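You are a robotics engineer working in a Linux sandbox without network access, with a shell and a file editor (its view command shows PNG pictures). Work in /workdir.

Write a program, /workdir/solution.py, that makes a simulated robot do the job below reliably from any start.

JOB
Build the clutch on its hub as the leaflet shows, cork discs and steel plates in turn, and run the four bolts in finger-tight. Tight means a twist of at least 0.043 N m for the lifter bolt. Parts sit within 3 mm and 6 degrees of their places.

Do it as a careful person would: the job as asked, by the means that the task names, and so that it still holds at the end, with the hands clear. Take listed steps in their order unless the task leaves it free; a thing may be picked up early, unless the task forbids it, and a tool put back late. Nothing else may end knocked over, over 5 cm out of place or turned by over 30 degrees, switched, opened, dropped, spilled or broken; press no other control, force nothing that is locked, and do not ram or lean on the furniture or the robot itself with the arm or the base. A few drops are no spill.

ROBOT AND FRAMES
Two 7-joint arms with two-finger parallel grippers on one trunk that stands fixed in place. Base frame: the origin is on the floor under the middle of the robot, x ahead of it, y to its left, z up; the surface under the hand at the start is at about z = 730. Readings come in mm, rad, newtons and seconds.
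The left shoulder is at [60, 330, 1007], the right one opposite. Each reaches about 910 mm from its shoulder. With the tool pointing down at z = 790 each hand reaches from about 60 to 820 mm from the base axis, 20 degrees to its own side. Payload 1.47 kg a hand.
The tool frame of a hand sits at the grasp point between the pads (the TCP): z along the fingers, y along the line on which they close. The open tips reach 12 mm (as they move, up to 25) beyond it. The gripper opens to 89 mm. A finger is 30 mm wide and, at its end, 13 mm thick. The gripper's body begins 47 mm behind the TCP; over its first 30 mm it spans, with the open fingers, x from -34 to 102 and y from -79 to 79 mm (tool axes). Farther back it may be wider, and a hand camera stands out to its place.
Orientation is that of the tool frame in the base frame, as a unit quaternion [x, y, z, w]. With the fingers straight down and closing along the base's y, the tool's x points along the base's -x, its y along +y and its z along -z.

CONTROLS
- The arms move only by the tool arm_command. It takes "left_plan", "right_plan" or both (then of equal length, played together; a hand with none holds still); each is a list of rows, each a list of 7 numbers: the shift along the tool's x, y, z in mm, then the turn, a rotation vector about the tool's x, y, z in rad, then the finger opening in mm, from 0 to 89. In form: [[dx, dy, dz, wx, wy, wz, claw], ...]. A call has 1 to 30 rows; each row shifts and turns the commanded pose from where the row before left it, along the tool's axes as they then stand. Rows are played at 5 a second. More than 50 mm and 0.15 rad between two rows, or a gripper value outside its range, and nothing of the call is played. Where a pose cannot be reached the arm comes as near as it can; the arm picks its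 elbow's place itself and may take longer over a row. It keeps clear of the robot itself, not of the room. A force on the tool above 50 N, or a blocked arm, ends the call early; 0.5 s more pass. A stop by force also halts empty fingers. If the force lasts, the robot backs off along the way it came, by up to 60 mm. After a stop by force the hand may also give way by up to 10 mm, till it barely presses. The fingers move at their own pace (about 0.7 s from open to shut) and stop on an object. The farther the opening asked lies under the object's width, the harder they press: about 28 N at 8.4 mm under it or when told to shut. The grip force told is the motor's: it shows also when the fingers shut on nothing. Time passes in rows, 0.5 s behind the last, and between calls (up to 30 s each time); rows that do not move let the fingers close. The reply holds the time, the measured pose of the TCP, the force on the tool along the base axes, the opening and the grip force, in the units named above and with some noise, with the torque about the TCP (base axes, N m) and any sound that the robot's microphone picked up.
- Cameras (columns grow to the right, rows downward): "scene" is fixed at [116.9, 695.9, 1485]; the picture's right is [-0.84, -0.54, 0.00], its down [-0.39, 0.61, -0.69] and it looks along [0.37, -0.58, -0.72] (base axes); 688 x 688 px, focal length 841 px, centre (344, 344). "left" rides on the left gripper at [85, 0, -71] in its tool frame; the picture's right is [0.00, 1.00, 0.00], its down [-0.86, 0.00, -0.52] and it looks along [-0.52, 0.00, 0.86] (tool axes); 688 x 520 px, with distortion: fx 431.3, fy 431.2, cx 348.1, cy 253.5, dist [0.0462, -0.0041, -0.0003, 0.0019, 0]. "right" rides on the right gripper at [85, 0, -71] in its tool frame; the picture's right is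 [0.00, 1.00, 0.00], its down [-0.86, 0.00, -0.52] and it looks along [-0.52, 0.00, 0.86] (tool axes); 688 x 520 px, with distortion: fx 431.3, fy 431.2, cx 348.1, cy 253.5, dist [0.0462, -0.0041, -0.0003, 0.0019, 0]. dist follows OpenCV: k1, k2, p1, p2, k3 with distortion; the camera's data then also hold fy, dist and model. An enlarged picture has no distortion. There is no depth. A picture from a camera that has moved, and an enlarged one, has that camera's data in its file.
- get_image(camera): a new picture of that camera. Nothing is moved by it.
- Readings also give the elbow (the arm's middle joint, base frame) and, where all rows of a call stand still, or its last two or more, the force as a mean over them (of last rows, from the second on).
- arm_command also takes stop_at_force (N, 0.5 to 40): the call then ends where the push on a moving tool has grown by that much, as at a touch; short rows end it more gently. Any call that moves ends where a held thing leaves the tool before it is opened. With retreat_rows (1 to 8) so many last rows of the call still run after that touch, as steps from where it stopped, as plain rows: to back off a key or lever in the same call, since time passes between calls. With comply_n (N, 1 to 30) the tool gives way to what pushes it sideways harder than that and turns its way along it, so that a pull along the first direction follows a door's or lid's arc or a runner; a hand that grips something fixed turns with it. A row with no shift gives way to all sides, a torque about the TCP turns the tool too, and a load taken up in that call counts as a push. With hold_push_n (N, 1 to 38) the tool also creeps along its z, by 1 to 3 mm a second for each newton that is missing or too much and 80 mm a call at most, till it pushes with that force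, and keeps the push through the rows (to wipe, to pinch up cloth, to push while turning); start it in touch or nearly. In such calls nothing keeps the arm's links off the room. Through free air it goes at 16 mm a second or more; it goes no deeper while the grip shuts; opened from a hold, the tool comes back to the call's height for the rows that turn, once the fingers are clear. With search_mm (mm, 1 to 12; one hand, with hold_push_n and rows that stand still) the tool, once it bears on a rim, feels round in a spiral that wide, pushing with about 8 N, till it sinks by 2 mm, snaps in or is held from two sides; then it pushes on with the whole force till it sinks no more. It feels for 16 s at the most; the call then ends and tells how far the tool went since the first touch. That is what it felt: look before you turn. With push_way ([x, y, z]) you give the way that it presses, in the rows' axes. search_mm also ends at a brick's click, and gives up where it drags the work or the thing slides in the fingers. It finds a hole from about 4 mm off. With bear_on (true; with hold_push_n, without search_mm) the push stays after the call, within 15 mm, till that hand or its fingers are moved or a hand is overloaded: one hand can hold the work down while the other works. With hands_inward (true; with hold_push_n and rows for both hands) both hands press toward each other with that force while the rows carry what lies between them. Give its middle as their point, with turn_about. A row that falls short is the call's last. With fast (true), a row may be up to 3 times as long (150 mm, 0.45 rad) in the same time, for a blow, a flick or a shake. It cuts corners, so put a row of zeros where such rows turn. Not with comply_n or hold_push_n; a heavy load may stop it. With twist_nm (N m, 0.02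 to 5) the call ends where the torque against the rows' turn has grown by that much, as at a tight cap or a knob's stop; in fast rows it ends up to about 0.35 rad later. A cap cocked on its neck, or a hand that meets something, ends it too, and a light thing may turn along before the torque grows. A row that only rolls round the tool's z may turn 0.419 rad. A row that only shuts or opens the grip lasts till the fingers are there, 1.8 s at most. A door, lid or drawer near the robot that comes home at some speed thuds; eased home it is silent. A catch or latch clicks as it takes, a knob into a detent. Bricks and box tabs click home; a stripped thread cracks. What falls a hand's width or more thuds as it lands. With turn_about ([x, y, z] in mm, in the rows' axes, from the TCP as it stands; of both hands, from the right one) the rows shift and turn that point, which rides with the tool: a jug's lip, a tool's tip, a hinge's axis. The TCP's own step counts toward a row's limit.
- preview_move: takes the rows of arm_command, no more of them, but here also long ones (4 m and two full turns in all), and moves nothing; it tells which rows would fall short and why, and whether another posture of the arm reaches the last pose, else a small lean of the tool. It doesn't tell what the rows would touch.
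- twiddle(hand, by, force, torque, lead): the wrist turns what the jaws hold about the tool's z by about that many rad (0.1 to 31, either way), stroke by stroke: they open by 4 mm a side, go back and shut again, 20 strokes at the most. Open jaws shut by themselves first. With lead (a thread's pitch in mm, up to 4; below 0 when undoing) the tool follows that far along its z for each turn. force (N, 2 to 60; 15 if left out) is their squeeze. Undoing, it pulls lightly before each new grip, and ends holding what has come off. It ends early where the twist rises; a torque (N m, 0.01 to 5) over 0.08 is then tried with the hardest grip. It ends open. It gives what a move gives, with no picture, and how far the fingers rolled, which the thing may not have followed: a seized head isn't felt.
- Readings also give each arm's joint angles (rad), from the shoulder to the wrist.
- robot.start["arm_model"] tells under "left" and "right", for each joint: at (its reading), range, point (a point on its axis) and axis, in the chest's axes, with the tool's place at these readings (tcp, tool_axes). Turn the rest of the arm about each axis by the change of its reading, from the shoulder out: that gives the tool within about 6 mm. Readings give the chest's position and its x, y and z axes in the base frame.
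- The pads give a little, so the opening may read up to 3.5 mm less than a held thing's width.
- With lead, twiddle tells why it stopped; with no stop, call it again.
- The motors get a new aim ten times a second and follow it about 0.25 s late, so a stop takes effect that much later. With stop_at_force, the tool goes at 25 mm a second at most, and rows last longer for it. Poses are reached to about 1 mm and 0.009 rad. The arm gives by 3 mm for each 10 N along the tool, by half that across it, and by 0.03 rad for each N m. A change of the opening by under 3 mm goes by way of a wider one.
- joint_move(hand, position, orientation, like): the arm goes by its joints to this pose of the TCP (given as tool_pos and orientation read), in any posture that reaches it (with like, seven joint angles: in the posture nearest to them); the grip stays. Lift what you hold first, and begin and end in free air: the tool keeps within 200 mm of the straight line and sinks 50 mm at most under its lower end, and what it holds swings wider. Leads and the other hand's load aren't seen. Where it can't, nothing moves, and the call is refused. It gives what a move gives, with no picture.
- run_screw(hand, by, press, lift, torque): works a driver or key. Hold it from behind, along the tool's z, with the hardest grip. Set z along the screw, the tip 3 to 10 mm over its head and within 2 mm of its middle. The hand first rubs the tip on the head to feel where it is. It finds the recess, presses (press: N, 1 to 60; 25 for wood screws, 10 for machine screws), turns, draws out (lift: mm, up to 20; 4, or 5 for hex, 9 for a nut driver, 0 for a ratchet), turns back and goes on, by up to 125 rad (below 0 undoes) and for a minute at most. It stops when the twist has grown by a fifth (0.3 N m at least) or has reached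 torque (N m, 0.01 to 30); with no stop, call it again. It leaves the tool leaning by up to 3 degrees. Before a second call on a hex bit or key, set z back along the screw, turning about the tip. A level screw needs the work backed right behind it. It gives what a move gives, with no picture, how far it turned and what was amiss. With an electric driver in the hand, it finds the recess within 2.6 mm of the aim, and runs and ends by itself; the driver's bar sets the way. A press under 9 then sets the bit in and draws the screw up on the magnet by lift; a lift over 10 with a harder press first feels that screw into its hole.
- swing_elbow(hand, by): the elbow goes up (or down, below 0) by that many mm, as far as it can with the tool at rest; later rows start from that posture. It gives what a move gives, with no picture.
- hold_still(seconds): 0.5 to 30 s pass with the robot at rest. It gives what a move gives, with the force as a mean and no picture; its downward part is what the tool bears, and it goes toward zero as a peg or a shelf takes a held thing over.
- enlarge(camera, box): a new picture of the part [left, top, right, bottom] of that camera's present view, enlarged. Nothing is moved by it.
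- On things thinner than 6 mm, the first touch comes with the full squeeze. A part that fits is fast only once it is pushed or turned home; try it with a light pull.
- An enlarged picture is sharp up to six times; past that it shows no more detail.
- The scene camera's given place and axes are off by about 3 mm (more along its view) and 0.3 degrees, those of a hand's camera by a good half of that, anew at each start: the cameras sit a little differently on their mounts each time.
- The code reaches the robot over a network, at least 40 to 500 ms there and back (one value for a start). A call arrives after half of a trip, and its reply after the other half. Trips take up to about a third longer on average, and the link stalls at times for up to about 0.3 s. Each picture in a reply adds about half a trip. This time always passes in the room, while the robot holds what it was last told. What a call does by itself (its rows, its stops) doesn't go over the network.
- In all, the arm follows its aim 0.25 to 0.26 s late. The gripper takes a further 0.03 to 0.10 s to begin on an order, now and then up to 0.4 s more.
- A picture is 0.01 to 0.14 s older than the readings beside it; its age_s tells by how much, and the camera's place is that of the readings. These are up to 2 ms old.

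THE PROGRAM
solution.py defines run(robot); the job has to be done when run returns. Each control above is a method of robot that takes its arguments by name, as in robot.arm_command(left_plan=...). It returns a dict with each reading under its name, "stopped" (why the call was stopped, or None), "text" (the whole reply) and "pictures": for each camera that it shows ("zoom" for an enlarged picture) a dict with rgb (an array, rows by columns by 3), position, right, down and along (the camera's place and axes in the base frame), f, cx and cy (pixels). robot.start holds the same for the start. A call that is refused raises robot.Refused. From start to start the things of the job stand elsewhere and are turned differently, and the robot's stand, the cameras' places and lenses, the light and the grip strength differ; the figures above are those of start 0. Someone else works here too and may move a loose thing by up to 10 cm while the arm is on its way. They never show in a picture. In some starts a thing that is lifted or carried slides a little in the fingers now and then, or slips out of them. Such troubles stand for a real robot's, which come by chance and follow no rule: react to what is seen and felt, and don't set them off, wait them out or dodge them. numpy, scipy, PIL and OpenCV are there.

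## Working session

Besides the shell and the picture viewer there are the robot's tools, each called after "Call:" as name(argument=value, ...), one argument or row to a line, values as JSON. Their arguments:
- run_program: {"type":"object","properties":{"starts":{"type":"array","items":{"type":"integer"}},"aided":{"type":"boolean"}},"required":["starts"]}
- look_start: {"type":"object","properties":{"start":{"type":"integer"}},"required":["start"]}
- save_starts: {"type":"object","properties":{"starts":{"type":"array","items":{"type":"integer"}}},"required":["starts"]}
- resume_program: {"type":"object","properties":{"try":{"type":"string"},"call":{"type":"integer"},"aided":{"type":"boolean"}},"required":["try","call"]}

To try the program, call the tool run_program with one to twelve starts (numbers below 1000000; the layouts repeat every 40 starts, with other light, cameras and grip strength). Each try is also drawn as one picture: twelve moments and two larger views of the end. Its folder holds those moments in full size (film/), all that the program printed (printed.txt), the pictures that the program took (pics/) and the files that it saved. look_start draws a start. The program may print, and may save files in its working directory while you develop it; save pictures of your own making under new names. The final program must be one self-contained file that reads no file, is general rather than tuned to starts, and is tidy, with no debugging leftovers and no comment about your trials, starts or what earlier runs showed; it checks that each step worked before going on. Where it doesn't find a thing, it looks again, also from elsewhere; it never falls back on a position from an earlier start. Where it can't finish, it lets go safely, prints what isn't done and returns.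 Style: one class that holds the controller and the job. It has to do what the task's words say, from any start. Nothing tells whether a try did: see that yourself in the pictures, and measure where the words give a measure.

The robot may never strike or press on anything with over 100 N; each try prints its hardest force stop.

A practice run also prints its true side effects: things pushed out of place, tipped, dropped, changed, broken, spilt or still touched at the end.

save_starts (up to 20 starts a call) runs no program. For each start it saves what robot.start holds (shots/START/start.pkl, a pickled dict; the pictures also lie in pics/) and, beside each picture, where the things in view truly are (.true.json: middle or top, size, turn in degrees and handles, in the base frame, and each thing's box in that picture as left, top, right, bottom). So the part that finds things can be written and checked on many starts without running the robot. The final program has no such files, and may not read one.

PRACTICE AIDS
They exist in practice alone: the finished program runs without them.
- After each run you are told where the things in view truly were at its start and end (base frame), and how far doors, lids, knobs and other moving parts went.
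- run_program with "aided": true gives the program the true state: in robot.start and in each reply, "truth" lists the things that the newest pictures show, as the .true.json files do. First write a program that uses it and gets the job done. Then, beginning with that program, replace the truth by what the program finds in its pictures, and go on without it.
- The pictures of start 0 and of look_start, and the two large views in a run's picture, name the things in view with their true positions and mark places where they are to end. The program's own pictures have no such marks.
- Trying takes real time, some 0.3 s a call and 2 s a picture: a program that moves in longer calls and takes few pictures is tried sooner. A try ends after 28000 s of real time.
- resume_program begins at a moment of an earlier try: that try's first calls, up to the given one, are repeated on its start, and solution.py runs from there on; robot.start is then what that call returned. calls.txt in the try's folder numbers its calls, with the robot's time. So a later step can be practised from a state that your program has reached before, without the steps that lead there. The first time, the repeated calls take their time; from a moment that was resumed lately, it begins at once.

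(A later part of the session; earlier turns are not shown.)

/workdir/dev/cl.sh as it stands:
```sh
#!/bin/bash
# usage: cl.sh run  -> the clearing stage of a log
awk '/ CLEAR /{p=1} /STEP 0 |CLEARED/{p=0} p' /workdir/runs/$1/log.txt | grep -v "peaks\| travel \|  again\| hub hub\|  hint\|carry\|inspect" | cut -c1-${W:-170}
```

```bash
cd /workdir; for s in 81 83 86 87 88 89; do echo "=== $s"; W=215 dev/cl.sh 063_start$s | grep -v "  hub \|close in\|NEW\|load sc"; done
```

```text
=== 81
[117/96] CLEAR 210.3
[126/103] SHOVE left spring [508.68  15.54 739.98] tilt 1.7 yaw -0.3 sc 0.85 rel [-21.41  40.42  12.98] way [0.64 0.77 0.  ] 34.0 slope 38 bite 8 cost 2.2 blockers []
[132/103]   touched [-9.63  7.38 -0.44] [-2.0, 0.1, 2.6]
[134/103] arm_command STOP stopped in row 8 (left hand): touch
[135/103]   in [-3.28  2.94 -0.84] [-1.0, -0.3, -0.8]
[136/103]   shoved [18.58 28.99 -0.84] [-0.3, 0.9, 0.4]
[139/103] RISE left [ 31.  27.  -1. 149. -11. -48. -89.]
[148/110] GONE spring [527.41  37.87 739.98] tilt 1.7 yaw -0.3 sc 0.85
[175/132] SHOVE right spring [524.58  17.75 739.41] tilt 1.4 yaw -0.1 sc 0.84 rel [-5.43 42.56 12.41] way [0.94 0.34 0.  ] 42.0 slope 32 bite 10 cost 4.8 blockers [('spring', [-18.0, 97.0])]
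[181/137] grip left spring cost 0.5 room 10.3 final at [511.53  72.06 744.81] tilt 0 below 7.0 width 16.0 clash -8.4 z [-0.   -0.5  -0.87]
[188/139]   shut 15.8 22.0 [0.2, -0.2, -0.5]
[191/140] PARKED spring [550.69 168.44 736.  ] tilt 0.0 yaw -27.2 sc 0.00 z [-0.   -0.5  -0.87] False
[201/145] SHOVE right spring [524.58  17.75 739.41] tilt 1.4 yaw -0.1 sc 0.84 rel [-5.39 42.55 12.41] way [0.94 0.34 0.  ] 42.0 slope 32 bite 10 cost 2.8 blockers []
[206/145]   touched [-3.74 11.59 -0.99] [-0.5, -0.1, 1.8]
[208/145]   in [0.37 0.31 0.11] [0.4, -0.5, 0.0]
[209/145]   shoved [39.83 14.67  0.11] [0.0, 0.5, -0.2]
[225/155] grip left spring cost 4.3 room 3.7 final at [558.06  29.67 754.11] tilt 1 below 4.5 width 16.0 clash -19.7 z [ 0. -0. -1.]
[232/157]   shut 16.3 21.9 [-0.6, 0.5, -0.6]
[238/158] arm_command STOP stopped in row 12 (left hand): touch
[238/158] PARKED spring [694.66   8.79 730.  ] tilt 0.0 yaw 29.9 sc 0.00 z [-0.01 -0.   -1.  ] True
[247/163] SHOVE left bolt [516.74 -60.37 740.38] tilt 2.4 yaw 17.5 sc 0.75 rel [-12.8  -35.45  12.57] way [ 0.87 -0.5   0.  ] 50.0 slope 27 bite 8 cost 3.6 blockers []
[253/163]   touched [-4.98 -9.63  0.07] [-0.2, 0.0, 2.0]
[255/163]   in [1.02 0.77 1.17] [0.4, -0.1, -0.8]
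[256/163]   shoved [ 44.32 -24.23   1.17] [-1.2, -0.5, 0.8]
[259/163] RISE left [ 64.  81.  -5.  28. -47. 107.  32.]
[268/169] GONE bolt [556.15 -83.12 740.38] tilt 2.4 yaw 17.5 sc 0.75
[286/185] END 475.9 [('spring', 95, 90), ('bolt', 99, 0), ('bolt', 115, 0), ('bolt', 121, 0), ('spring', 298, 4), ('spring', 195, 0), ('spring', 168, 1), ('bolt', 53, 92)]
=== 83
[96/75] CLEAR 83.3
[101/79] grip right bolt cost 8.3 room 10.8 TRANSFER at [ 342.28 -175.01  746.6 ] tilt 180 below 5.0 width 5.8 clash -11.2 z [ 0. -0. -1.]
[108/81]   shut 5.1 26.6 [-0.3, -0.3, 0.4]
[112/82] arm_command STOP stopped in row 13 (right hand): touch
[112/82] PARKED bolt [599.65 -26.49 732.85] tilt 72.0 yaw -153.4 sc 0.00 z [ 0.    0.82 -0.57] True
[121/86] GONE bolt [599.65 -26.49 732.85] tilt 72.0 yaw -153.4 sc 0.00
[128/92] grip right bolt cost 1.5 room 22.4 final at [600.22 -22.1  742.05] tilt 71 below 5.0 width 13.5 clash -7.4 z [ 0.11 -0.33 -0.94]
[135/94]   shut 13.6 27.5 [0.2, 0.0, -0.4]
[139/95] arm_command STOP stopped in row 10 (right hand): touch
[139/95] PARKED bolt [ 583.89 -120.68  732.76] tilt 72.0 yaw 49.2 sc 0.00 z [-0.   -0.36 -0.93] True
[148/99] SHOVE right bolt [ 396.23 -111.82  737.89] tilt 0.6 yaw -10.0 sc 0.73 rel [ 16.35 -37.29  10.09] way [0.94 0.34 0.  ] 50.0 slope 32 bite 8 cost 4.7 blockers []
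[153/99]   touched [  3.6  -10.71  -1.09] [-0.2, 0.4, -0.6]
[155/99]   in [-0.51  0.56  0.01] [-0.6, 0.9, 0.5]
[156/99]   shoved [46.48 17.66  0.01] [-0.4, 0.2, -0.7]
[167/105] GONE bolt [438.25 -96.53 737.89] tilt 0.6 yaw -10.0 sc 0.73
[168/106] GONE bolt [ 583.89 -120.68  732.76] tilt 72.0 yaw 49.2 sc 0.00
[286/206] grip right bolt cost 10.7 room 3.4 TRANSFER at [461.77 -83.31 734.68] tilt 107 below 5.0 width 13.5 clash 0.4 z [-0. -0. -1.]
[293/208]   shut 14.2 28.1 [0.3, 0.2, -0.6]
[297/209] arm_command STOP stopped in row 14 (right hand): touch
[297/209] PARKED bolt [ 453.63 -216.07  738.58] tilt 72.0 yaw 123.1 sc 0.00 z [-0.29  0.49 -0.83] True
[307/214] grip right bolt cost 1.5 room 28.5 final at [ 447.56 -204.69  742.23] tilt 69 below 5.0 width 13.5 clash -1.5 z [ 0.17 -0.3  -0.94]
[313/216]   shut 14.1 27.8 [0.5, -0.3, -0.3]
[317/217] arm_command STOP stopped in row 13 (right hand): touch
[317/217] PARKED bolt [ 455.55 -217.58  738.57] tilt 72.0 yaw 94.7 sc 0.00 z [-0.   -0.38 -0.93] True
[328/223] grip right bolt cost 1.3 room 5.9 final at [ 584.78 -106.47  742.26] tilt 71 below 5.0 width 13.5 clash -8.0 z [ 0.38 -0.69 -0.62]
[335/225]   shut 13.5 27.4 [0.0, -0.2, 1.6]
[339/226] arm_command STOP stopped in row 13 (right hand): touch
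[339/226] PARKED bolt [ 565.84 -136.34  732.79] tilt 72.0 yaw 54.4 sc 0.00 z [-0.  -0.8 -0.6] True
[341/226] END 388.2 [('spring', 107, 0), ('spring', 164, 1), ('spring', 278, 1), ('bolt', 102, 1), ('spring', 296, 2), ('bolt', 375, 0), ('bolt', 153, 72), ('bolt', 191, 72)]
=== 86
[100/79] CLEAR 120.3
[108/85] grip right bolt cost 4.0 room 5.4 final at [504.63 -85.76 756.05] tilt 0 below 3.5 width 10.5 clash -22.2 z [ 0.01  0.   -1.  ]
[114/87]   shut 9.7 24.5 [0.9, 0.0, -0.2]
[118/88] arm_command STOP stopped in row 13 (right hand): touch
[118/88] PARKED bolt [695.51  -7.37 730.  ] tilt 0.0 yaw -29.9 sc 0.00 z [-0.    0.01 -1.  ] True
[125/91] SHOVE left bolt [501.06 -54.19 740.52] tilt 2.5 yaw 25.0 sc 0.80 rel [-28.37 -28.75  12.71] way [ 0.64 -0.77  0.  ] 50.0 slope 32 bite 8 cost 5.2 blockers [('bolt', [-70.0, -92.0])]
[129/94] grip right bolt cost 0.2 room 9.8 final at [ 459.89 -116.38  747.83] tilt 0 below 3.5 width 10.5 clash -14.4 z [ 0.18 -0.18 -0.97]
[135/96]   shut 9.8 24.6 [0.3, 0.5, 0.1]
[139/97] arm_command STOP stopped in row 14 (right hand): touch
[139/97] PARKED bolt [ 487.54 -247.81  736.  ] tilt 0.0 yaw -29.8 sc 0.00 z [ 0.15 -0.22 -0.96] True
[147/100] SHOVE left bolt [501.06 -54.19 740.52] tilt 2.5 yaw 25.0 sc 0.80 rel [-28.33 -28.8   12.71] way [ 0.64 -0.77  0.  ] 50.0 slope 32 bite 8 cost 3.2 blockers []
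[153/100]   touched [-9.62 -6.89 -0.29] [0.1, -0.4, 0.7]
[155/100]   in [-0.43  0.83  0.81] [-0.1, 0.3, -0.3]
[156/100]   shoved [ 31.71 -37.48   0.81] [0.1, -0.2, 1.4]
[166/104] GONE bolt [529.4  -87.97 740.52] tilt 2.5 yaw 25.0 sc 0.80
[185/120] SHOVE right bolt [527.74 -72.26 739.46] tilt 14.4 yaw 18.6 sc 0.81 rel [  0.41 -46.51  11.34] way [ 0.98 -0.17  0.  ] 38.0 slope 45 bite 8 cost 7.3 blockers [('spring', [16.0, -37.0])]
[190/120]   touched [-0.63 -1.06 -1.24] [-0.9, -1.3, 2.9]
[192/120]   in [-0.63 -1.06 -0.14] [0.9, 0.1, 1.2]
[193/120]   shoved [36.79 -7.66 -0.14] [-1.4, 0.2, 1.4]
[202/124] GONE bolt [559.8  -77.91 739.46] tilt 14.4 yaw 18.6 sc 0.81
[226/145] SHOVE left bolt [546.32 -86.01 740.15] tilt 70.7 yaw 13.1 sc 0.82 rel [ 25.23 -65.28   5.53] way [ 0.87 -0.5   0.  ] 34.0 slope 38 bite 10 cost 4.0 blockers []
[231/145]   touched [ -3.63 -11.1   -0.74] [0.8, 0.2, 1.2]
[233/145]   in [ 2.37 -0.71  0.36] [0.2, -1.8, -1.2]
[234/145]   shoved [ 31.81 -17.71   0.36] [-0.5, -0.1, -0.1]
[237/145] RISE left [ 59.  81.  -5.  22. -41. 102.  28.]
[245/150] GONE bolt [ 573.52 -101.71  740.15] tilt 70.7 yaw 13.1 sc 0.82
[252/156] grip right bolt cost 16.2 room 0.5 TRANSFER at [ 558.61 -108.28  741.09] tilt 93 below 4.0 width 21.5 clash -3.2 z [ 0.08  0.15 -0.98]
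[264/162] grip right bolt cost 14.8 room -0.1 TRANSFER at [ 561.61 -110.21  741.07] tilt 93 below 5.0 width 13.5 clash -6.4 z [-0.3   0.16 -0.94]
[271/164]   shut 0.1 20.6 [1.5, -0.6, 7.9]
[280/168] GONE bolt [ 549.22 -102.77  740.11] tilt 91.8 yaw -121.9 sc 0.58
[287/174] grip right bolt cost 16.0 room 8.5 TRANSFER at [ 556.78 -116.04  738.06] tilt 100 below 4.0 width 21.5 clash -4.4 z [-0. -0. -1.]
[293/176]   shut 21.6 25.1 [-0.3, 0.3, -0.8]
[296/177] REFUSED it found no way there; nothing moved
[300/177] arm_command STOP stopped in row 8 (right hand): touch
[300/177] PARKED bolt [ 502.68 -343.37  738.8 ] tilt 72.0 yaw -13.0 sc 0.00 z [ 0.82  0.   -0.58] True
[309/181] GONE bolt [ 502.68 -343.37  738.8 ] tilt 72.0 yaw -13.0 sc 0.00
[311/183] END 465.9 [('spring', 87, 89), ('spring', 98, 13), ('spring', 238, 1), ('bolt', 238, 0), ('spring', 40, 1), ('bolt', 167, 0), ('bolt', 227, 0), ('bolt', 322, 71)]
=== 87
[104/84] CLEAR 144.1
[110/89] SHOVE right spring [499.65 -29.05 741.12] tilt 0.4 yaw -135.1 sc 0.68 rel [19.88 45.97 14.12] way [ 0.98 -0.17  0.  ] 38.0 slope 45 bite 10 cost 4.0 blockers [('cork', [-70.0, 64.0])]
[115/93] grip right cork cost 0.0 room 9.2 final at [384.53 -48.07 736.53] tilt 5 below 4.5 width 19.7 clash -0.7 z [ 0.07 -0.06 -1.  ]
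[121/95]   shut 19.6 21.7 [-0.4, 0.8, -0.1]
[134/100] SHOVE left spring [499.84 -27.54 740.61] tilt 1.5 yaw -135.3 sc 0.68 rel [20.1  47.49 13.6 ] way [-0.64  0.77  0.  ] 26.0 slope 38 bite 10 cost 10.8 blockers [('spring', [78.0, 80.0]), ('bolt', [44.0, 9.0]
[142/106] grip left spring cost 0.2 room 4.7 final at [557.23   3.03 745.01] tilt 0 below 7.0 width 16.0 clash -8.6 z [ 0.13 -0.48 -0.87]
[148/108]   shut 16.0 28.1 [0.5, 0.1, 0.7]
[152/109] arm_command STOP stopped in row 13 (left hand): touch
[152/109] PARKED spring [646.28 -41.64 730.  ] tilt 0.0 yaw 134.0 sc 0.00 z [-0.   -0.51 -0.86] True
[159/112] GONE cork [410.13  -8.91 734.41] tilt 5.3 yaw -2.5 sc 0.74
[160/113] SHOVE left spring [498.9  -27.36 741.57] tilt 1.7 yaw -135.5 sc 0.68 rel [19.22 47.65 14.56] way [-0.64  0.77  0.  ] 26.0 slope 38 bite 10 cost 8.8 blockers [('bolt', [44.0, 9.0])]
[165/113]   touched [10.56  9.43 -0.44] [-0.9, 0.3, 1.7]
[167/113]   in [1.37 1.72 0.66] [0.4, 0.0, -0.8]
[168/113]   shoved [-15.34  21.63   0.66] [0.5, -0.4, 0.3]
[187/125] grip right spring cost 4.0 room 5.2 final at [485.61 -11.61 755.12] tilt 1 below 4.5 width 16.0 clash -20.7 z [-0. -0. -1.]
[193/127]   shut 16.1 28.0 [0.2, -0.3, 0.1]
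[197/128] arm_command STOP stopped in row 13 (right hand): touch
[197/128] PARKED spring [436.87 136.94 736.  ] tilt 0.0 yaw -120.8 sc 0.00 z [-0.01  0.01 -1.  ] True
[207/133] SHOVE right bolt [524.15 -66.14 739.53] tilt 0.5 yaw -15.0 sc 0.62 rel [44.27  8.74 11.73] way [0. 1. 0.] 38.0 slope 45 bite 6 cost 3.7 blockers []
[211/133] arm_command STOP stopped in row 10 (right hand): touch
[224/143] SHOVE left bolt [524.15 -66.14 739.53] tilt 0.5 yaw -15.0 sc 0.62 rel [44.08  8.78 11.73] way [ 0.64 -0.77  0.  ] 34.0 slope 27 bite 10 cost 7.3 blockers []
[230/143]   touched [ 9.4   7.5  -1.63] [-0.1, 0.5, -0.2]
[232/143]   in [ 0.21 -0.21 -0.53] [0.2, 0.2, 0.1]
[233/143]   shoved [ 22.06 -26.26  -0.53] [0.3, -0.4, -0.5]
[245/149] GONE bolt [542.98 -88.58 739.53] tilt 0.5 yaw -15.0 sc 0.62
[264/166] SHOVE right bolt [537.12 -86.15 746.91] tilt 100.4 yaw 126.2 sc 0.74 rel [ 53.97 -20.71   7.07] way [0.87 0.5  0.  ] 22.0 slope 38 bite 10 cost 5.2 blockers [('steel', [28.0, -90.0])]
[271/172] grip right steel cost 7.0 room 0.9 final at [ 550.2  -153.29  743.84] tilt 1 below 0.5 width 13.8 clash -12.8 z [ 0.01 -0.02 -1.  ]
[285/179] SHOVE right bolt [537.37 -86.6  746.44] tilt 100.4 yaw 126.8 sc 0.74 rel [ 54.22 -21.08   6.61] way [0.87 0.5  0.  ] 22.0 slope 38 bite 8 cost 5.2 blockers [('steel', [28.0, -90.0])]
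[292/185] grip right steel cost 7.0 room 0.5 final at [ 550.7  -176.38  744.45] tilt 1 below 0.5 width 13.8 clash -13.4 z [ 0.01 -0.02 -1.  ]
[299/187] END 445.8 [('spring', 116, 1), ('bolt', 287, 1), ('bolt', 135, 0), ('spring', 380, 0), ('bolt', 298, 0), ('spring', 173, 15), ('spring', 216, 0), ('bolt', 58, 100)]
=== 88
[115/94] CLEAR 202.0
[122/100] SHOVE right bolt [ 448.17 -123.5   731.71] tilt 34.2 yaw 149.2 sc 0.72 rel [62.24  3.11  2.15] way [0.64 0.77 0.  ] 22.0 slope 38 bite 8 cost 3.7 blockers [('spring', [81.0, -8.0])]
[129/106] grip left spring cost 11.7 room 5.1 TRANSFER at [ 465.02 -133.31  739.35] tilt 87 below 5.0 width 16.0 clash -4.4 z [-0. -0. -1.]
[137/108]   shut 16.0 28.4 [0.5, -0.6, 2.8]
[139/109] RISE left [  48.   41.    1.   89.   -2.   50. -130.]
[140/109] NO TRAVEL left [ 453.9  -272.71  780.47] [-0.   -0.03 -1.  ] [ 0.   -1.    0.03]
[140/109] RISE left [  47.   34.    2.   85.   -2.   61. -130.]
[141/109] NO TRAVEL left [ 433.78 -284.44  780.47] [ 0.02 -0.01 -1.  ] [ 0.87 -0.5   0.03]
[143/109] arm_command STOP stopped in row 10 (left hand): touch
[143/109] PARKED spring [343.65  71.56 743.93] tilt 90.0 yaw 31.2 sc 0.00 z [ 0.01 -0.02 -1.  ] True
[152/114] SHOVE right bolt [ 447.52 -122.43  730.96] tilt 34.4 yaw 148.9 sc 0.72 rel [61.54  4.01  1.38] way [0.64 0.77 0.  ] 22.0 slope 38 bite 8 cost 1.7 blockers []
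[156/114]   touched [ 7.13 -6.98  0.46] [0.6, 0.3, -0.6]
[158/114]   in [-2.07  0.73  1.56] [-0.4, -0.1, -0.3]
[159/114]   shoved [12.08 17.59  1.56] [0.1, 0.0, -0.4]
[169/119] GONE bolt [ 457.96 -109.99  730.96] tilt 34.4 yaw 148.9 sc 0.72
[195/142] GONE bolt [ 453.1  -104.8   742.53] tilt 102.0 yaw -66.8 sc 0.52
[208/154] END 367.8 [('spring', 139, 1), ('bolt', 92, 0), ('spring', 298, 1), ('spring', 232, 0), ('bolt', 185, 1), ('bolt', 49, 1), ('spring', 210, 90)]
=== 89
[101/81] CLEAR 122.0
[107/86] SHOVE left bolt [375.74 -30.09 738.24] tilt 0.7 yaw -13.1 sc 0.73 rel [-54.17  -5.22  10.44] way [-0. -1.  0.] 30.0 slope 38 bite 8 cost 2.4 blockers []
[113/86]   touched [-11.73   0.47   0.06] [0.6, 0.3, -0.6]
[115/86]   in [0.27 0.47 1.16] [0.0, -0.2, 0.0]
[116/86]   shoved [  0.27 -29.53   1.16] [0.2, -1.0, 0.5]
[128/91] GONE bolt [375.74 -54.63 738.24] tilt 0.7 yaw -13.1 sc 0.73
[135/97] SHOVE left bolt [375.59 -47.54 740.16] tilt 70.6 yaw -48.8 sc 0.69 rel [-52.94 -32.47   5.55] way [ 0.77 -0.64  0.  ] 54.0 slope 45 bite 8 cost 4.7 blockers [('steel', [-37.0, -97.0])]
[142/103] grip right steel cost 0.3 room 5.1 final at [ 350.8  -107.94  741.7 ] tilt 5 below 4.0 width 13.8 clash -5.6 z [-0.02  0.09 -1.  ]
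[149/105]   shut 14.0 18.9 [-0.2, -0.4, 0.2]
[153/106] arm_command STOP stopped in row 13 (right hand): touch
[153/106] PARKED steel [614.13 102.73 736.  ] tilt 0.0 yaw 59.6 sc 0.00 z [ 0.  0. -1.] True
[162/111] SHOVE left bolt [375.08 -48.91 740.22] tilt 70.5 yaw -49.0 sc 0.69 rel [-53.44 -33.89   5.63] way [ 0.77 -0.64  0.  ] 50.0 slope 45 bite 10 cost 2.5 blockers []
[167/111]   touched [ 0.27  0.21 -1.14] [0.0, 0.0, 0.1]
[169/111]   in [ 0.27  0.21 -0.04] [-0.4, -1.1, 0.3]
[170/111]   shoved [ 38.57 -31.93  -0.04] [-0.7, -0.9, 0.2]
[183/117] GONE bolt [409.6  -77.88 740.22] tilt 70.5 yaw -49.0 sc 0.69
[191/124] SHOVE left bolt [410.27 -68.8  740.59] tilt 71.2 yaw -44.4 sc 0.62 rel [-18.44 -53.71   5.88] way [ 0.5  -0.87  0.  ] 22.0 slope 32 bite 10 cost 3.6 blockers []
[197/124]   touched [-10.27  -4.94  -1.39] [-0.3, -0.6, 0.1]
[199/124]   in [ 0.12  1.06 -0.29] [0.3, 0.4, 1.6]
[200/124]   shoved [ 11.12 -17.99  -0.29] [-0.7, 0.0, 0.3]
[213/130] GONE bolt [418.34 -82.78 740.59] tilt 71.2 yaw -44.4 sc 0.62
[238/152] grip left bolt cost 14.5 room 1.1 TRANSFER at [414.08 -92.74 744.68] tilt 71 below 5.0 width 13.5 clash -9.6 z [-0.  0. -1.]
[247/154]   shut 13.8 22.1 [0.0, -0.4, -0.3]
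[251/155] arm_command STOP stopped in row 8 (left hand): touch
[251/155] PARKED bolt [599.03  -7.48 732.74] tilt 72.0 yaw -81.1 sc 0.00 z [ 0.01  0.01 -1.  ] True
[262/162] grip right bolt cost 2.4 room 11.3 final at [592.8  -17.37 740.33] tilt 71 below 5.0 width 13.5 clash -6.1 z [ 0.39  0.69 -0.62]
[269/164]   shut 13.4 22.1 [-0.9, 0.9, 3.1]
[273/165] arm_command STOP stopped in row 13 (right hand): touch
[273/165] PARKED bolt [598.4   -8.73 730.  ] tilt 0.0 yaw -74.9 sc 0.00 z [-0.   -0.32 -0.95] True
[284/171] SHOVE right spring [407.91  14.72 740.96] tilt 0.3 yaw -90.0 sc 0.78 rel [-21.86  39.48  13.96] way [0.77 0.64 0.  ] 42.0 slope 38 bite 8 cost 2.5 blockers []
[289/171]   touched [-6.58  8.87 -0.44] [0.0, -0.4, 1.7]
[291/171]   in [ 1.13 -0.32  0.66] [-0.4, 0.2, -0.5]
[292/171]   shoved [33.3  26.67  0.66] [-0.6, -0.4, -1.2]
[319/191] grip left spring cost 4.0 room 5.2 final at [436.21  37.62 755.2 ] tilt 1 below 4.5 width 16.0 clash -16.6 z [-0.04 -0.17 -0.98]
[325/193]   shut 15.6 21.9 [-0.6, 0.1, 0.8]
[329/194] arm_command STOP stopped in row 13 (left hand): touch
[329/194] PARKED spring [646.13 -71.31 730.  ] tilt 0.0 yaw -44.9 sc 0.00 z [ 0.08 -0.17 -0.98] True
[337/198] SHOVE left spring [447.59  10.24 738.83] tilt 0.6 yaw 135.0 sc 0.86 rel [17.8  34.78 11.83] way [-0.77  0.64  0.  ] 46.0 slope 27 bite 8 cost 7.6 blockers [('bolt', [73.0, 88.0])]
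[350/208] grip left bolt cost 0.0 room 19.3 final at [502.63  62.66 747.87] tilt 0 below 3.5 width 10.5 clash -14.3 z [ 0.22  0.14 -0.97]
[357/210]   shut 10.0 22.2 [0.2, -0.5, 0.5]
[361/211] arm_command STOP stopped in row 13 (left hand): touch
[361/211] PARKED bolt [550.13 215.84 736.  ] tilt 0.0 yaw -0.1 sc 0.00 z [ 0.2   0.18 -0.96] True
[369/215] SHOVE left spring [447.59  10.24 738.83] tilt 0.6 yaw 135.0 sc 0.86 rel [17.78 34.78 11.83] way [-0.77  0.64  0.  ] 46.0 slope 27 bite 8 cost 5.6 blockers []
[375/215]   touched [ 8.01  9.73 -1.43] [0.9, 0.1, -0.5]
[377/215]   in [ 0.3   0.54 -0.33] [-0.5, 0.5, -0.3]
[378/215]   shoved [-34.94  30.11  -0.33] [-0.3, -0.1, -0.1]
[393/225] END 550.9 [('spring', 87, 90), ('bolt', 97, 0), ('spring', 279, 0), ('bolt', 372, 0), ('spring', 63, 1), ('bolt', 169, 0), ('spring', 221, 0), ('bolt', 269, 0)]
```

```bash
cd /workdir; for s in 90 91 98 23 20 71; do echo "=== $s"; W=215 dev/cl.sh 063_start$s | grep -v "  hub \|close in\|NEW\|load sc\|STOP stopped in row .. \|  in \["; done
```

```text
=== 90
[93/71] CLEAR 128.6
[97/74] SHOVE right spring [334.14 -86.54 740.22] tilt 0.7 yaw -30.4 sc 0.76 rel [-46.04 -11.94  13.22] way [-0.17 -0.98  0.  ] 30.0 slope 38 bite 8 cost 2.9 blockers []
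[102/74]   touched [-12.09   2.02  -0.14] [-0.8, -0.9, 1.4]
[105/74]   shoved [ -5.48 -29.61   0.96] [0.5, 0.0, -0.1]
[125/88] grip left spring cost 6.8 room 3.3 final at [ 331.   -110.8   753.32] tilt 1 below 4.5 width 16.0 clash -5.9 z [ 0.  0. -1.]
[133/90]   shut 15.9 21.8 [0.0, -0.6, -0.6]
[140/91] PARKED spring [ 518.18 -215.02  736.  ] tilt 0.0 yaw -30.7 sc 0.00 z [ 0.01  0.01 -1.  ] True
[147/94] SHOVE right spring [392.13 -36.45 739.33] tilt 0.7 yaw 15.0 sc 0.82 rel [12.02 38.11 12.33] way [ 0.94 -0.34  0.  ] 58.0 slope 32 bite 8 cost 6.9 blockers [('cork', [-51.0, 145.0])]
[153/97] grip left cork cost 0.2 room 12.2 final at [359.54  34.72 743.15] tilt 6 below 4.5 width 19.7 clash -0.5 z [ 0.1   0.01 -0.99]
[160/99]   shut 19.6 13.3 [-0.2, -0.5, -0.2]
[164/100] PARKED cork [343.19 138.1  736.  ] tilt 0.0 yaw 29.9 sc 0.00 z [-0.  0. -1.] True
[172/103] SHOVE right spring [392.13 -36.45 739.33] tilt 0.7 yaw 15.0 sc 0.82 rel [12.03 38.07 12.33] way [ 0.94 -0.34  0.  ] 58.0 slope 32 bite 8 cost 4.9 blockers []
[177/103]   touched [ 4.63 11.14  0.21] [0.4, -1.3, 1.5]
[180/103]   shoved [ 55.03 -19.97   1.31] [-1.0, -1.1, 0.9]
[191/109] GONE spring [442.44 -54.76 739.33] tilt 0.7 yaw 15.0 sc 0.82
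[207/124] END 313.1 [('bolt', 120, 1), ('bolt', 87, 0), ('bolt', 131, 0), ('bolt', 189, 1), ('spring', 455, 0), ('spring', 334, 0), ('spring', 197, 3), ('spring', 72, 93)]
=== 91
[94/72] CLEAR 149.2
[99/75] grip left bolt cost 8.0 room 14.4 TRANSFER at [335.97  42.07 735.65] tilt 71 below 5.0 width 13.5 clash -0.6 z [ 0. -0. -1.]
[105/77]   shut 13.5 28.4 [-0.7, 1.2, -0.7]
[109/78] PARKED bolt [501.39  56.08 732.75] tilt 72.0 yaw -130.0 sc 0.00 z [ 0.    0.02 -1.  ] True
[117/82] grip left bolt cost 1.5 room 10.0 final at [502.03  43.31 736.91] tilt 71 below 5.0 width 13.5 clash -2.7 z [ 0.01  0.79 -0.62]
[124/84]   shut 13.7 27.9 [-0.2, 0.0, -0.1]
[128/85] PARKED bolt [503.    56.59 730.  ] tilt 0.0 yaw -104.8 sc 0.00 z [-0.01 -0.33 -0.94] True
[137/89] SHOVE right bolt [ 399.09 -114.98  739.46] tilt 0.3 yaw -1.9 sc 0.72 rel [ 19.05 -40.21  11.66] way [0.98 0.17 0.  ] 38.0 slope 45 bite 4 cost 5.8 blockers []
[142/89]   touched [ 0.48  0.24 -0.44] [-0.5, 0.1, 2.7]
[145/89]   shoved [37.9   6.84  0.66] [-0.6, -0.1, -0.5]
[154/93] GONE bolt [ 432.1  -109.16  739.46] tilt 0.3 yaw -1.9 sc 0.72
[176/112] SHOVE right bolt [ 419.22 -107.83  738.89] tilt 13.7 yaw 71.9 sc 0.75 rel [ 39.97 -30.61  10.8 ] way [0.87 0.5  0.  ] 30.0 slope 38 bite 10 cost 5.5 blockers [('spring', [49.0, -85.0])]
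[181/116] grip right spring cost 0.8 room 7.0 final at [ 428.93 -159.59  745.43] tilt 0 below 7.0 width 16.0 clash -9.0 z [-0.13  0.48 -0.87]
[187/118]   shut 16.2 27.6 [-1.4, 0.3, 0.1]
[191/119] PARKED spring [ 565.15 -151.38  730.  ] tilt 0.0 yaw 77.0 sc 0.00 z [ 0.    0.49 -0.87] True
[199/122] SHOVE right bolt [ 419.37 -107.38  739.18] tilt 13.4 yaw 71.9 sc 0.75 rel [ 40.07 -30.16  11.1 ] way [0.87 0.5  0.  ] 30.0 slope 38 bite 10 cost 3.5 blockers []
[204/122]   touched [ 6.22 -9.22  1.36] [0.5, -0.2, -0.6]
[207/122]   shoved [26.2  16.17  2.46] [0.2, -0.1, -0.8]
[215/125] GONE bolt [441.7  -94.49 739.18] tilt 13.4 yaw 71.9 sc 0.75
[222/131] grip right bolt cost 8.0 room 7.1 TRANSFER at [474.99 -76.74 735.55] tilt 101 below 5.0 width 13.5 clash -0.5 z [-0. -0. -1.]
[227/132] arm_command STOP stopped in row 5 (right hand): touch
[230/133]   shut 13.6 27.8 [0.5, 0.9, 3.6]
[234/134] PARKED bolt [549.52 -72.21 732.75] tilt 72.0 yaw -170.1 sc 0.00 z [-0.42  0.24 -0.88] True
[242/137] GONE bolt [586.36 -19.75 735.16] tilt 0.2 yaw -13.8 sc 0.62
[245/140] GONE bolt [549.52 -72.21 732.75] tilt 72.0 yaw -170.1 sc 0.00
[306/190] GONE bolt [549.56 -73.22 735.09] tilt 75.0 yaw -167.9 sc 0.58
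[317/200] END 535.8 [('bolt', 104, 1), ('spring', 261, 1), ('spring', 292, 1), ('spring', 39, 1), ('bolt', 179, 1), ('spring', 201, 1), ('bolt', 224, 100)]
=== 98
[103/81] CLEAR 193.9
[108/85] SHOVE right bolt [ 402.66 -103.36  739.3 ] tilt 0.3 yaw 10.0 sc 0.75 rel [ 22.6  -28.32  11.5 ] way [0.5  0.87 0.  ] 70.0 slope 23 bite 8 cost 8.0 blockers [('spring', [68.0, -83.0])]
[114/90] grip right spring cost 0.7 room 5.8 final at [ 448.06 -157.21  745.23] tilt 0 below 7.0 width 16.0 clash -8.8 z [ 0.    0.5  -0.87]
[121/92]   shut 15.5 26.1 [0.1, 0.4, -0.2]
[125/93] PARKED spring [ 453.97 -215.44  736.  ] tilt 0.0 yaw -43.1 sc 0.00 z [-0.01  0.64 -0.77] True
[132/95] SHOVE right bolt [ 402.66 -103.36  739.3 ] tilt 0.3 yaw 10.0 sc 0.75 rel [ 22.54 -28.2   11.5 ] way [0.87 0.5  0.  ] 50.0 slope 27 bite 6 cost 6.1 blockers []
[137/95]   touched [ 5.42 -9.72  0.67] [-0.5, -0.2, 0.4]
[139/95] arm_command STOP stopped in row 8 (right hand): touch
[141/95]   shoved [45.27 21.38  2.07] [0.4, 0.3, -0.4]
[151/100] GONE bolt [441.54 -80.91 739.3 ] tilt 0.3 yaw 10.0 sc 0.75
[205/143] SHOVE right bolt [ 388.38 -110.63  739.7 ] tilt 1.1 yaw -17.5 sc 0.76 rel [  8.2  -35.42  11.9 ] way [ 0.98 -0.17  0.  ] 42.0 slope 23 bite 6 cost 6.6 blockers []
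[210/143]   touched [ -1.44 -11.46  -2.01] [-0.4, 0.7, 0.5]
[213/143]   shoved [42.   -6.94 -0.91] [0.5, -0.8, 0.0]
[223/148] GONE bolt [ 425.38 -117.16  739.7 ] tilt 1.1 yaw -17.5 sc 0.76
[243/165] SHOVE right bolt [ 424.73 -111.36  748.24] tilt 107.2 yaw -90.0 sc 0.73 rel [ 44.21 -26.45   7.22] way [0.87 0.5  0.  ] 30.0 slope 38 bite 8 cost 3.5 blockers []
[248/165]   touched [  5.37 -10.53  -0.64] [-0.1, -0.3, -1.1]
[251/165]   shoved [25.35 14.86  0.46] [-1.0, -1.1, -0.2]
[262/171] GONE bolt [445.84 -99.17 748.24] tilt 107.2 yaw -90.0 sc 0.73
[270/178] grip right bolt cost 12.0 room 9.1 TRANSFER at [455.05 -96.7  735.23] tilt 71 below 4.0 width 21.5 clash -1.5 z [ 0.  0. -1.]
[277/180]   shut 21.9 25.8 [-0.3, -0.4, 0.3]
[281/181] PARKED bolt [549.38 -24.54 732.74] tilt 72.0 yaw 127.7 sc 0.00 z [ 0.04  0.06 -1.  ] True
[283/181] END 515.6 [('spring', 99, 0), ('spring', 160, 0), ('bolt', 255, 0), ('bolt', 122, 0), ('spring', 304, 2), ('bolt', 384, 0), ('spring', 158, 0), ('bolt', 180, 72)]
=== 23
[109/89] CLEAR 169.8
[117/95] grip left bolt cost 8.0 room 10.0 TRANSFER at [337.95   8.   746.34] tilt 180 below 5.0 width 5.8 clash -11.0 z [ 0. -0. -1.]
[124/97]   shut 4.8 18.5 [-0.5, 0.4, 0.0]
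[128/98] PARKED bolt [597.59  -9.18 732.62] tilt 72.0 yaw 137.2 sc 0.00 z [ 0.41  0.71 -0.57] True
[138/103] GONE bolt [597.59  -9.18 732.62] tilt 72.0 yaw 137.2 sc 0.00
[139/104] grip right bolt cost 8.0 room 22.9 TRANSFER at [530.16 -37.6  736.48] tilt 108 below 5.0 width 13.5 clash -1.4 z [-0.  0. -1.]
[152/111] GONE bolt [590.23 -12.5  736.33] tilt 74.5 yaw 102.1 sc 0.58
[216/164] grip left bolt cost 3.2 room 14.7 final at [600.14  -1.04 741.67] tilt 71 below 5.0 width 13.5 clash -7.4 z [-0.47 -0.63 -0.62]
[224/166]   shut 13.5 19.6 [-0.1, 0.0, -0.1]
[228/167] PARKED bolt [598.14   7.94 730.  ] tilt 0.0 yaw 73.6 sc 0.00 z [ 0.14  0.27 -0.95] True
[238/172] GONE bolt [598.14   7.94 730.  ] tilt 0.0 yaw 73.6 sc 0.00
[239/173] grip right bolt cost 12.0 room 22.1 TRANSFER at [529.4  -36.3  736.69] tilt 108 below 5.0 width 13.5 clash -1.7 z [-0.  0. -1.]
[243/174] arm_command STOP stopped in row 6 (right hand): touch
[246/175]   shut 13.8 20.2 [0.3, -0.9, 2.6]
[250/176] PARKED bolt [615.6  -55.84 732.61] tilt 72.0 yaw 119.5 sc 0.00 z [-0.3   0.5  -0.81] True
[259/180] GONE bolt [615.6  -55.84 732.61] tilt 72.0 yaw 119.5 sc 0.00
[310/221] GONE bolt [616.91 -53.95 736.62] tilt 70.6 yaw 82.1 sc 0.53
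[319/229] END 466.5 [('spring', 127, 2), ('spring', 264, 0), ('spring', 298, 2), ('spring', 287, 1), ('bolt', 197, 0), ('bolt', 69, 1), ('bolt', 191, 100)]
=== 20
[100/78] CLEAR 121.4
[107/84] grip right bolt cost 9.0 room 10.8 TRANSFER at [ 404.93 -196.47  736.31] tilt 71 below 5.0 width 13.5 clash -1.3 z [-0.  0. -1.]
[111/85] arm_command STOP stopped in row 6 (right hand): touch
[122/92] grip right bolt cost 13.0 room 10.3 TRANSFER at [ 404.32 -196.72  736.62] tilt 71 below 5.0 width 13.5 clash -1.6 z [-0.  0. -1.]
[126/93] arm_command STOP stopped in row 5 (right hand): touch
[129/94]   shut 13.5 27.9 [0.2, -0.4, 4.1]
[133/95] PARKED bolt [ 502.82 -185.22  732.75] tilt 72.0 yaw -140.3 sc 0.00 z [ 0.01 -0.   -1.  ] True
[145/103] grip left bolt cost 3.0 room 27.7 final at [ 489.03 -184.61  741.46] tilt 71 below 5.0 width 13.5 clash -6.8 z [ 0.34 -0.   -0.94]
[152/105]   shut 13.8 28.4 [1.4, -0.4, 0.0]
[156/106] PARKED bolt [ 502.08 -136.33  732.76] tilt 72.0 yaw -138.8 sc 0.00 z [ 0.35 -0.   -0.94] True
[167/113] grip right bolt cost 4.0 room 6.5 final at [ 367.54 -177.12  755.8 ] tilt 0 below 3.5 width 10.5 clash -22.1 z [-0. -0. -1.]
[174/115]   shut 10.1 27.5 [0.7, -0.1, 0.0]
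[178/116] PARKED bolt [ 534.62 -263.71  736.  ] tilt 0.0 yaw -30.3 sc 0.00 z [ 0.01  0.   -1.  ] True
[180/116] END 248.0 [('spring', 133, 0), ('spring', 85, 90), ('spring', 208, 0), ('bolt', 248, 0), ('bolt', 386, 0), ('spring', 101, 1), ('bolt', 165, 69), ('bolt', 247, 0)]
=== 71
[96/75] CLEAR 111.4
[102/80] SHOVE left spring [470.2  -91.89 739.46] tilt 0.5 yaw 89.5 sc 0.79 rel [40.01 33.05 12.46] way [-0.87  0.5   0.  ] 62.0 slope 38 bite 8 cost 8.0 blockers [('spring', [72.0, 92.0])]
[108/85] grip right spring cost 0.5 room 6.1 final at [502.68 -33.46 745.79] tilt 0 below 7.0 width 16.0 clash -9.3 z [ 0.48 -0.13 -0.87]
[114/87]   shut 15.5 27.8 [0.4, 0.0, 0.1]
[118/88] PARKED spring [597.92 -87.72 730.  ] tilt 0.0 yaw -165.7 sc 0.00 z [ 0.44 -0.26 -0.86] True
[127/92] SHOVE left spring [470.78 -93.08 738.37] tilt 0.4 yaw 89.2 sc 0.79 rel [40.61 31.77 11.37] way [-0.87  0.5   0.  ] 66.0 slope 38 bite 8 cost 6.1 blockers []
[132/92]   touched [ 6.13 10.26 -0.34] [-0.6, 0.0, 1.5]
[135/92]   shoved [-57.02  32.87   0.76] [-0.3, 0.0, -0.6]
[154/104] grip right spring cost 4.0 room 7.2 final at [416.84 -61.93 753.79] tilt 0 below 4.5 width 16.0 clash -19.4 z [ 0.  0. -1.]
[160/106]   shut 16.0 27.9 [0.7, 0.4, 0.9]
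[164/107] PARKED spring [501.95  55.76 736.  ] tilt 0.0 yaw 104.1 sc 0.00 z [ 0.01  0.01 -1.  ] True
[172/110] SHOVE right spring [400.66 -98.97 739.24] tilt 0.2 yaw -15.0 sc 0.78 rel [-29.25  25.94  12.24] way [0.77 0.64 0.  ] 62.0 slope 32 bite 6 cost 4.8 blockers []
[177/110]   touched [-7.21  9.1   0.51] [0.3, -0.1, 1.0]
[180/110]   shoved [48.   39.76  1.61] [-0.4, -0.6, 0.4]
[193/118] END 274.5 [('spring', 76, 0), ('bolt', 123, 0), ('bolt', 102, 1), ('bolt', 254, 0), ('bolt', 147, 1), ('spring', 66, 0), ('spring', 172, 0), ('spring', 195, 0)]
```

```bash
cd /workdir; awk -F'[][/]' '$2>=160 && $2<=290' runs/063_start83/log.txt | grep "hint\|inspect\|GONE\|NEW\|again" | cut -c1-150 | head -70
```

```text
[161/99] inspect right [438.24 -96.43 748.09] 250.0 (90, 75, 62)
[164/102]   again spring [ 468.21 -137.34  728.95] tilt 1.3 yaw -14.5 sc 0.58 moved [ 1.15 -0.79 -0.1 ]
[165/103]   again spring [539.37 -34.32 732.34] tilt 5.7 yaw -164.7 sc 0.63 moved [1.01 2.25 1.43]
[166/104]   again bolt [478.41 -48.4  729.97] tilt 0.1 yaw 7.9 sc 0.73 moved [ 0.3  -0.31 -0.99]
[167/105]   again bolt [432.9  -95.17 737.32] tilt 1.1 yaw -10.0 sc 0.06 moved [-5.35  1.36 -0.56]
[167/105] GONE bolt [438.25 -96.53 737.89] tilt 0.6 yaw -10.0 sc 0.73
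[168/106]   again bolt [ 585.64 -120.63  733.74] tilt 69.5 yaw 54.1 sc 0.27 moved [1.75 0.04 0.98]
[168/106] GONE bolt [ 583.89 -120.68  732.76] tilt 72.0 yaw 49.2 sc 0.00
[169/107]   hint bolt [462.12 -84.44] proof 0.39 bolt [474.67 -82.77 741.75] tilt 100.9 yaw 0.7 sc 0.51
[169/107] NEW bolt [474.67 -82.77 741.75] tilt 100.9 yaw 0.7 sc 0.51
[170/108]   hint bolt [ 585.   -109.57] proof 0.26 bolt [ 584.38 -110.73  732.1 ] tilt 23.5 yaw 106.0 sc 0.40
[171/108] inspect right [399.56 -90.09 746.  ] 210 (33, 40)
[174/111]   again spring [ 468.84 -136.9   729.94] tilt 0.4 yaw -14.3 sc 0.79 moved [0.63 0.43 0.99]
[175/112]   again bolt [475.95 -81.67 740.26] tilt 101.8 yaw 0.9 sc 0.49 moved [ 1.27  1.11 -1.49]
[176/112] inspect right [380.1  -74.61 738.  ] 300 (90, 75, 62)
[179/115]   again spring [ 467.9  -137.89  729.67] tilt 0.0 yaw -14.1 sc 0.75 moved [-0.94 -0.99 -0.27]
[180/116]   again spring [539.63 -34.37 732.33] tilt 4.1 yaw -164.8 sc 0.63 moved [ 0.26 -0.06 -0.02]
[181/117]   again bolt [478.04 -48.32 729.55] tilt 0.3 yaw 8.2 sc 0.63 moved [-0.38  0.08 -0.42]
[182/118]   again steel [344.06  -0.53 734.47] tilt 6.6 yaw -3.8 sc 0.83 moved [ 1.71 -1.05 -1.24]
[183/119]   again cork [308.92 -22.03 736.96] tilt 8.1 yaw -8.3 sc 0.78 moved [ 0.04 -1.1  -1.67]
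[184/120]   again bolt [474.69 -82.3  740.1 ] tilt 103.6 yaw 1.5 sc 0.61 moved [-1.25 -0.63 -0.16]
[185/120] inspect right [405.09 -74.68 746.  ] 210 (33, 40)
[188/123]   again spring [ 468.01 -137.55  729.79] tilt 0.3 yaw -13.6 sc 0.81 moved [0.11 0.34 0.12]
[189/124]   again bolt [477.29 -47.8  730.  ] tilt 0.4 yaw 7.9 sc 0.71 moved [-0.75  0.52  0.46]
[190/125]   again bolt [474.56 -81.71 740.89] tilt 105.0 yaw 3.5 sc 0.65 moved [-0.13  0.59  0.79]
[191/125] inspect right [392.63 -53.13 746.  ] 210 (33, 40)
[194/128]   again spring [ 467.83 -137.69  729.65] tilt 0.5 yaw -12.5 sc 0.75 moved [-0.19 -0.14 -0.14]
[195/129]   again bolt [477.81 -48.2  730.09] tilt 0.2 yaw 7.9 sc 0.69 moved [ 0.53 -0.4   0.09]
[196/130]   again steel [343.63  -0.6  735.12] tilt 6.4 yaw -3.9 sc 0.64 moved [-0.43 -0.07  0.65]
[197/131]   again cork [308.28 -21.94 737.51] tilt 7.5 yaw -8.3 sc 0.74 moved [-0.64  0.09  0.55]
[198/132]   again bolt [474.43 -82.23 741.22] tilt 107.4 yaw 5.0 sc 0.75 moved [-0.13 -0.52  0.33]
[199/132] inspect right [367.66 -53.15 746.  ] 210 (33, 40)
[202/135]   again bolt [478.56 -47.85 730.12] tilt 0.4 yaw 8.3 sc 0.67 moved [0.75 0.35 0.03]
[203/136]   again steel [344.97  -0.63 735.  ] tilt 6.9 yaw -3.9 sc 0.79 moved [ 1.34 -0.03 -0.12]
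[204/137]   again cork [309.68 -22.13 737.01] tilt 7.6 yaw -8.3 sc 0.76 moved [ 1.4  -0.19 -0.5 ]
[205/138]   again bolt [475.6  -82.3  740.74] tilt 106.9 yaw 6.4 sc 0.68 moved [ 1.17 -0.07 -0.48]
[206/138] inspect right [355.18 -74.8  746.  ] 210 (33, 40)
[209/141]   again steel [344.77   0.12 735.56] tilt 6.9 yaw -3.8 sc 0.72 moved [-0.2   0.75  0.56]
[210/142]   again cork [309.15 -21.39 737.53] tilt 7.6 yaw -8.5 sc 0.77 moved [-0.53  0.74  0.52]
[212/142] inspect right [367.64 -96.45 746.  ] 210 (33, 40)
[215/145]   again spring [ 469.32 -136.62  729.88] tilt 0.6 yaw -12.3 sc 0.77 moved [1.49 1.07 0.24]
[216/146]   again bolt [478.97 -47.85 731.26] tilt 0.2 yaw 8.1 sc 0.72 moved [0.4  0.   1.15]
[217/147]   again cork [310.47 -20.52 737.98] tilt 7.8 yaw -9.1 sc 0.74 moved [1.33 0.87 0.45]
[218/148]   again bolt [475.92 -81.32 741.77] tilt 107.0 yaw 7.3 sc 0.69 moved [0.32 0.98 1.03]
[219/148] inspect right [392.71 -96.48 746.  ] 210 (33, 40)
[222/151]   again spring [ 468.89 -136.46  729.18] tilt 0.3 yaw -11.8 sc 0.79 moved [-0.42  0.16 -0.7 ]
[223/152]   again bolt [478.49 -48.04 730.82] tilt 0.1 yaw 8.3 sc 0.65 moved [-0.48 -0.2  -0.45]
[224/153]   again bolt [475.49 -81.01 741.01] tilt 107.0 yaw 7.6 sc 0.69 moved [-0.44  0.32 -0.76]
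[225/153] inspect right [ 360.1  -184.61  730.  ] 390.0 (90, 75)
[228/156]   again gold [ 383.98 -307.52  741.06] tilt 8.2 yaw -24.2 sc 0.70 moved [ 1.19  1.56 -1.07]
[229/157]   again spring [ 466.54 -136.2   729.24] tilt 1.0 yaw -11.8 sc 0.69 moved [-2.35  0.26  0.06]
[230/158]   again bolt [476.97 -46.45 729.6 ] tilt 0.4 yaw 8.4 sc 0.62 moved [-1.52  1.59 -1.22]
[231/159]   again cork [307.97 -20.22 737.83] tilt 7.5 yaw -8.6 sc 0.77 moved [-2.5   0.3  -0.15]
[232/160]   again bolt [473.8  -80.18 740.07] tilt 107.0 yaw 6.0 sc 0.65 moved [-1.69  0.83 -0.95]
[233/160] inspect right [ 585.1  -184.61  730.  ] 390.0 (90, 75)
[236/163]   again star [ 538.28 -252.45  742.04] tilt 16.9 yaw -4.0 sc 0.83 moved [0.11 0.82 0.06]
[237/164]   again spring [ 466.52 -137.1   730.17] tilt 0.9 yaw -11.6 sc 0.75 moved [-0.02 -0.9   0.93]
[238/165]   again spring [536.67 -32.65 733.18] tilt 2.5 yaw -164.8 sc 0.64 moved [-2.96  1.73  0.85]
[239/166]   again spring [ 626.63 -204.94  728.36] tilt 5.1 yaw -75.1 sc 0.66 moved [ 1.56  1.91 -0.99]
[240/167]   again bolt [476.38 -47.35 730.11] tilt 0.6 yaw 8.2 sc 0.62 moved [-0.59 -0.91  0.51]
[241/168]   again bolt [472.69 -80.98 739.91] tilt 106.6 yaw 6.2 sc 0.65 moved [-1.11 -0.8  -0.16]
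[242/169]   hint bolt [ 583.29 -105.06] proof 0.34 bolt [ 589.54 -117.92  735.14] tilt 75.5 yaw 77.2 sc 0.53
[243/169] inspect right [ 585.1  -419.61  730.  ] 390.0 (90, 75)
[245/171]   again gold [ 383.62 -308.19  741.89] tilt 8.4 yaw -24.2 sc 0.75 moved [-0.36 -0.68  0.83]
[246/172]   again star [ 538.62 -252.3   742.06] tilt 17.0 yaw -4.2 sc 0.85 moved [0.34 0.15 0.02]
[247/173]   again spring [ 625.8  -205.73  727.48] tilt 5.4 yaw -75.1 sc 0.60 moved [-0.83 -0.79 -0.88]
[248/174]   again steel [ 554.45 -436.82  739.35] tilt 7.6 yaw 13.0 sc 0.80 moved [0.61 0.93 0.11]
[249/175]   again steel [ 375.73 -465.91  738.58] tilt 10.8 yaw 0.0 sc 0.67 moved [0.55 0.9  0.31]
[250/175] inspect right [ 360.1  -419.61  730.  ] 390.0 (90, 75)
[252/177]   again gold [ 383.43 -308.23  742.83] tilt 8.6 yaw -24.3 sc 0.82 moved [-0.19 -0.04  0.94]
```

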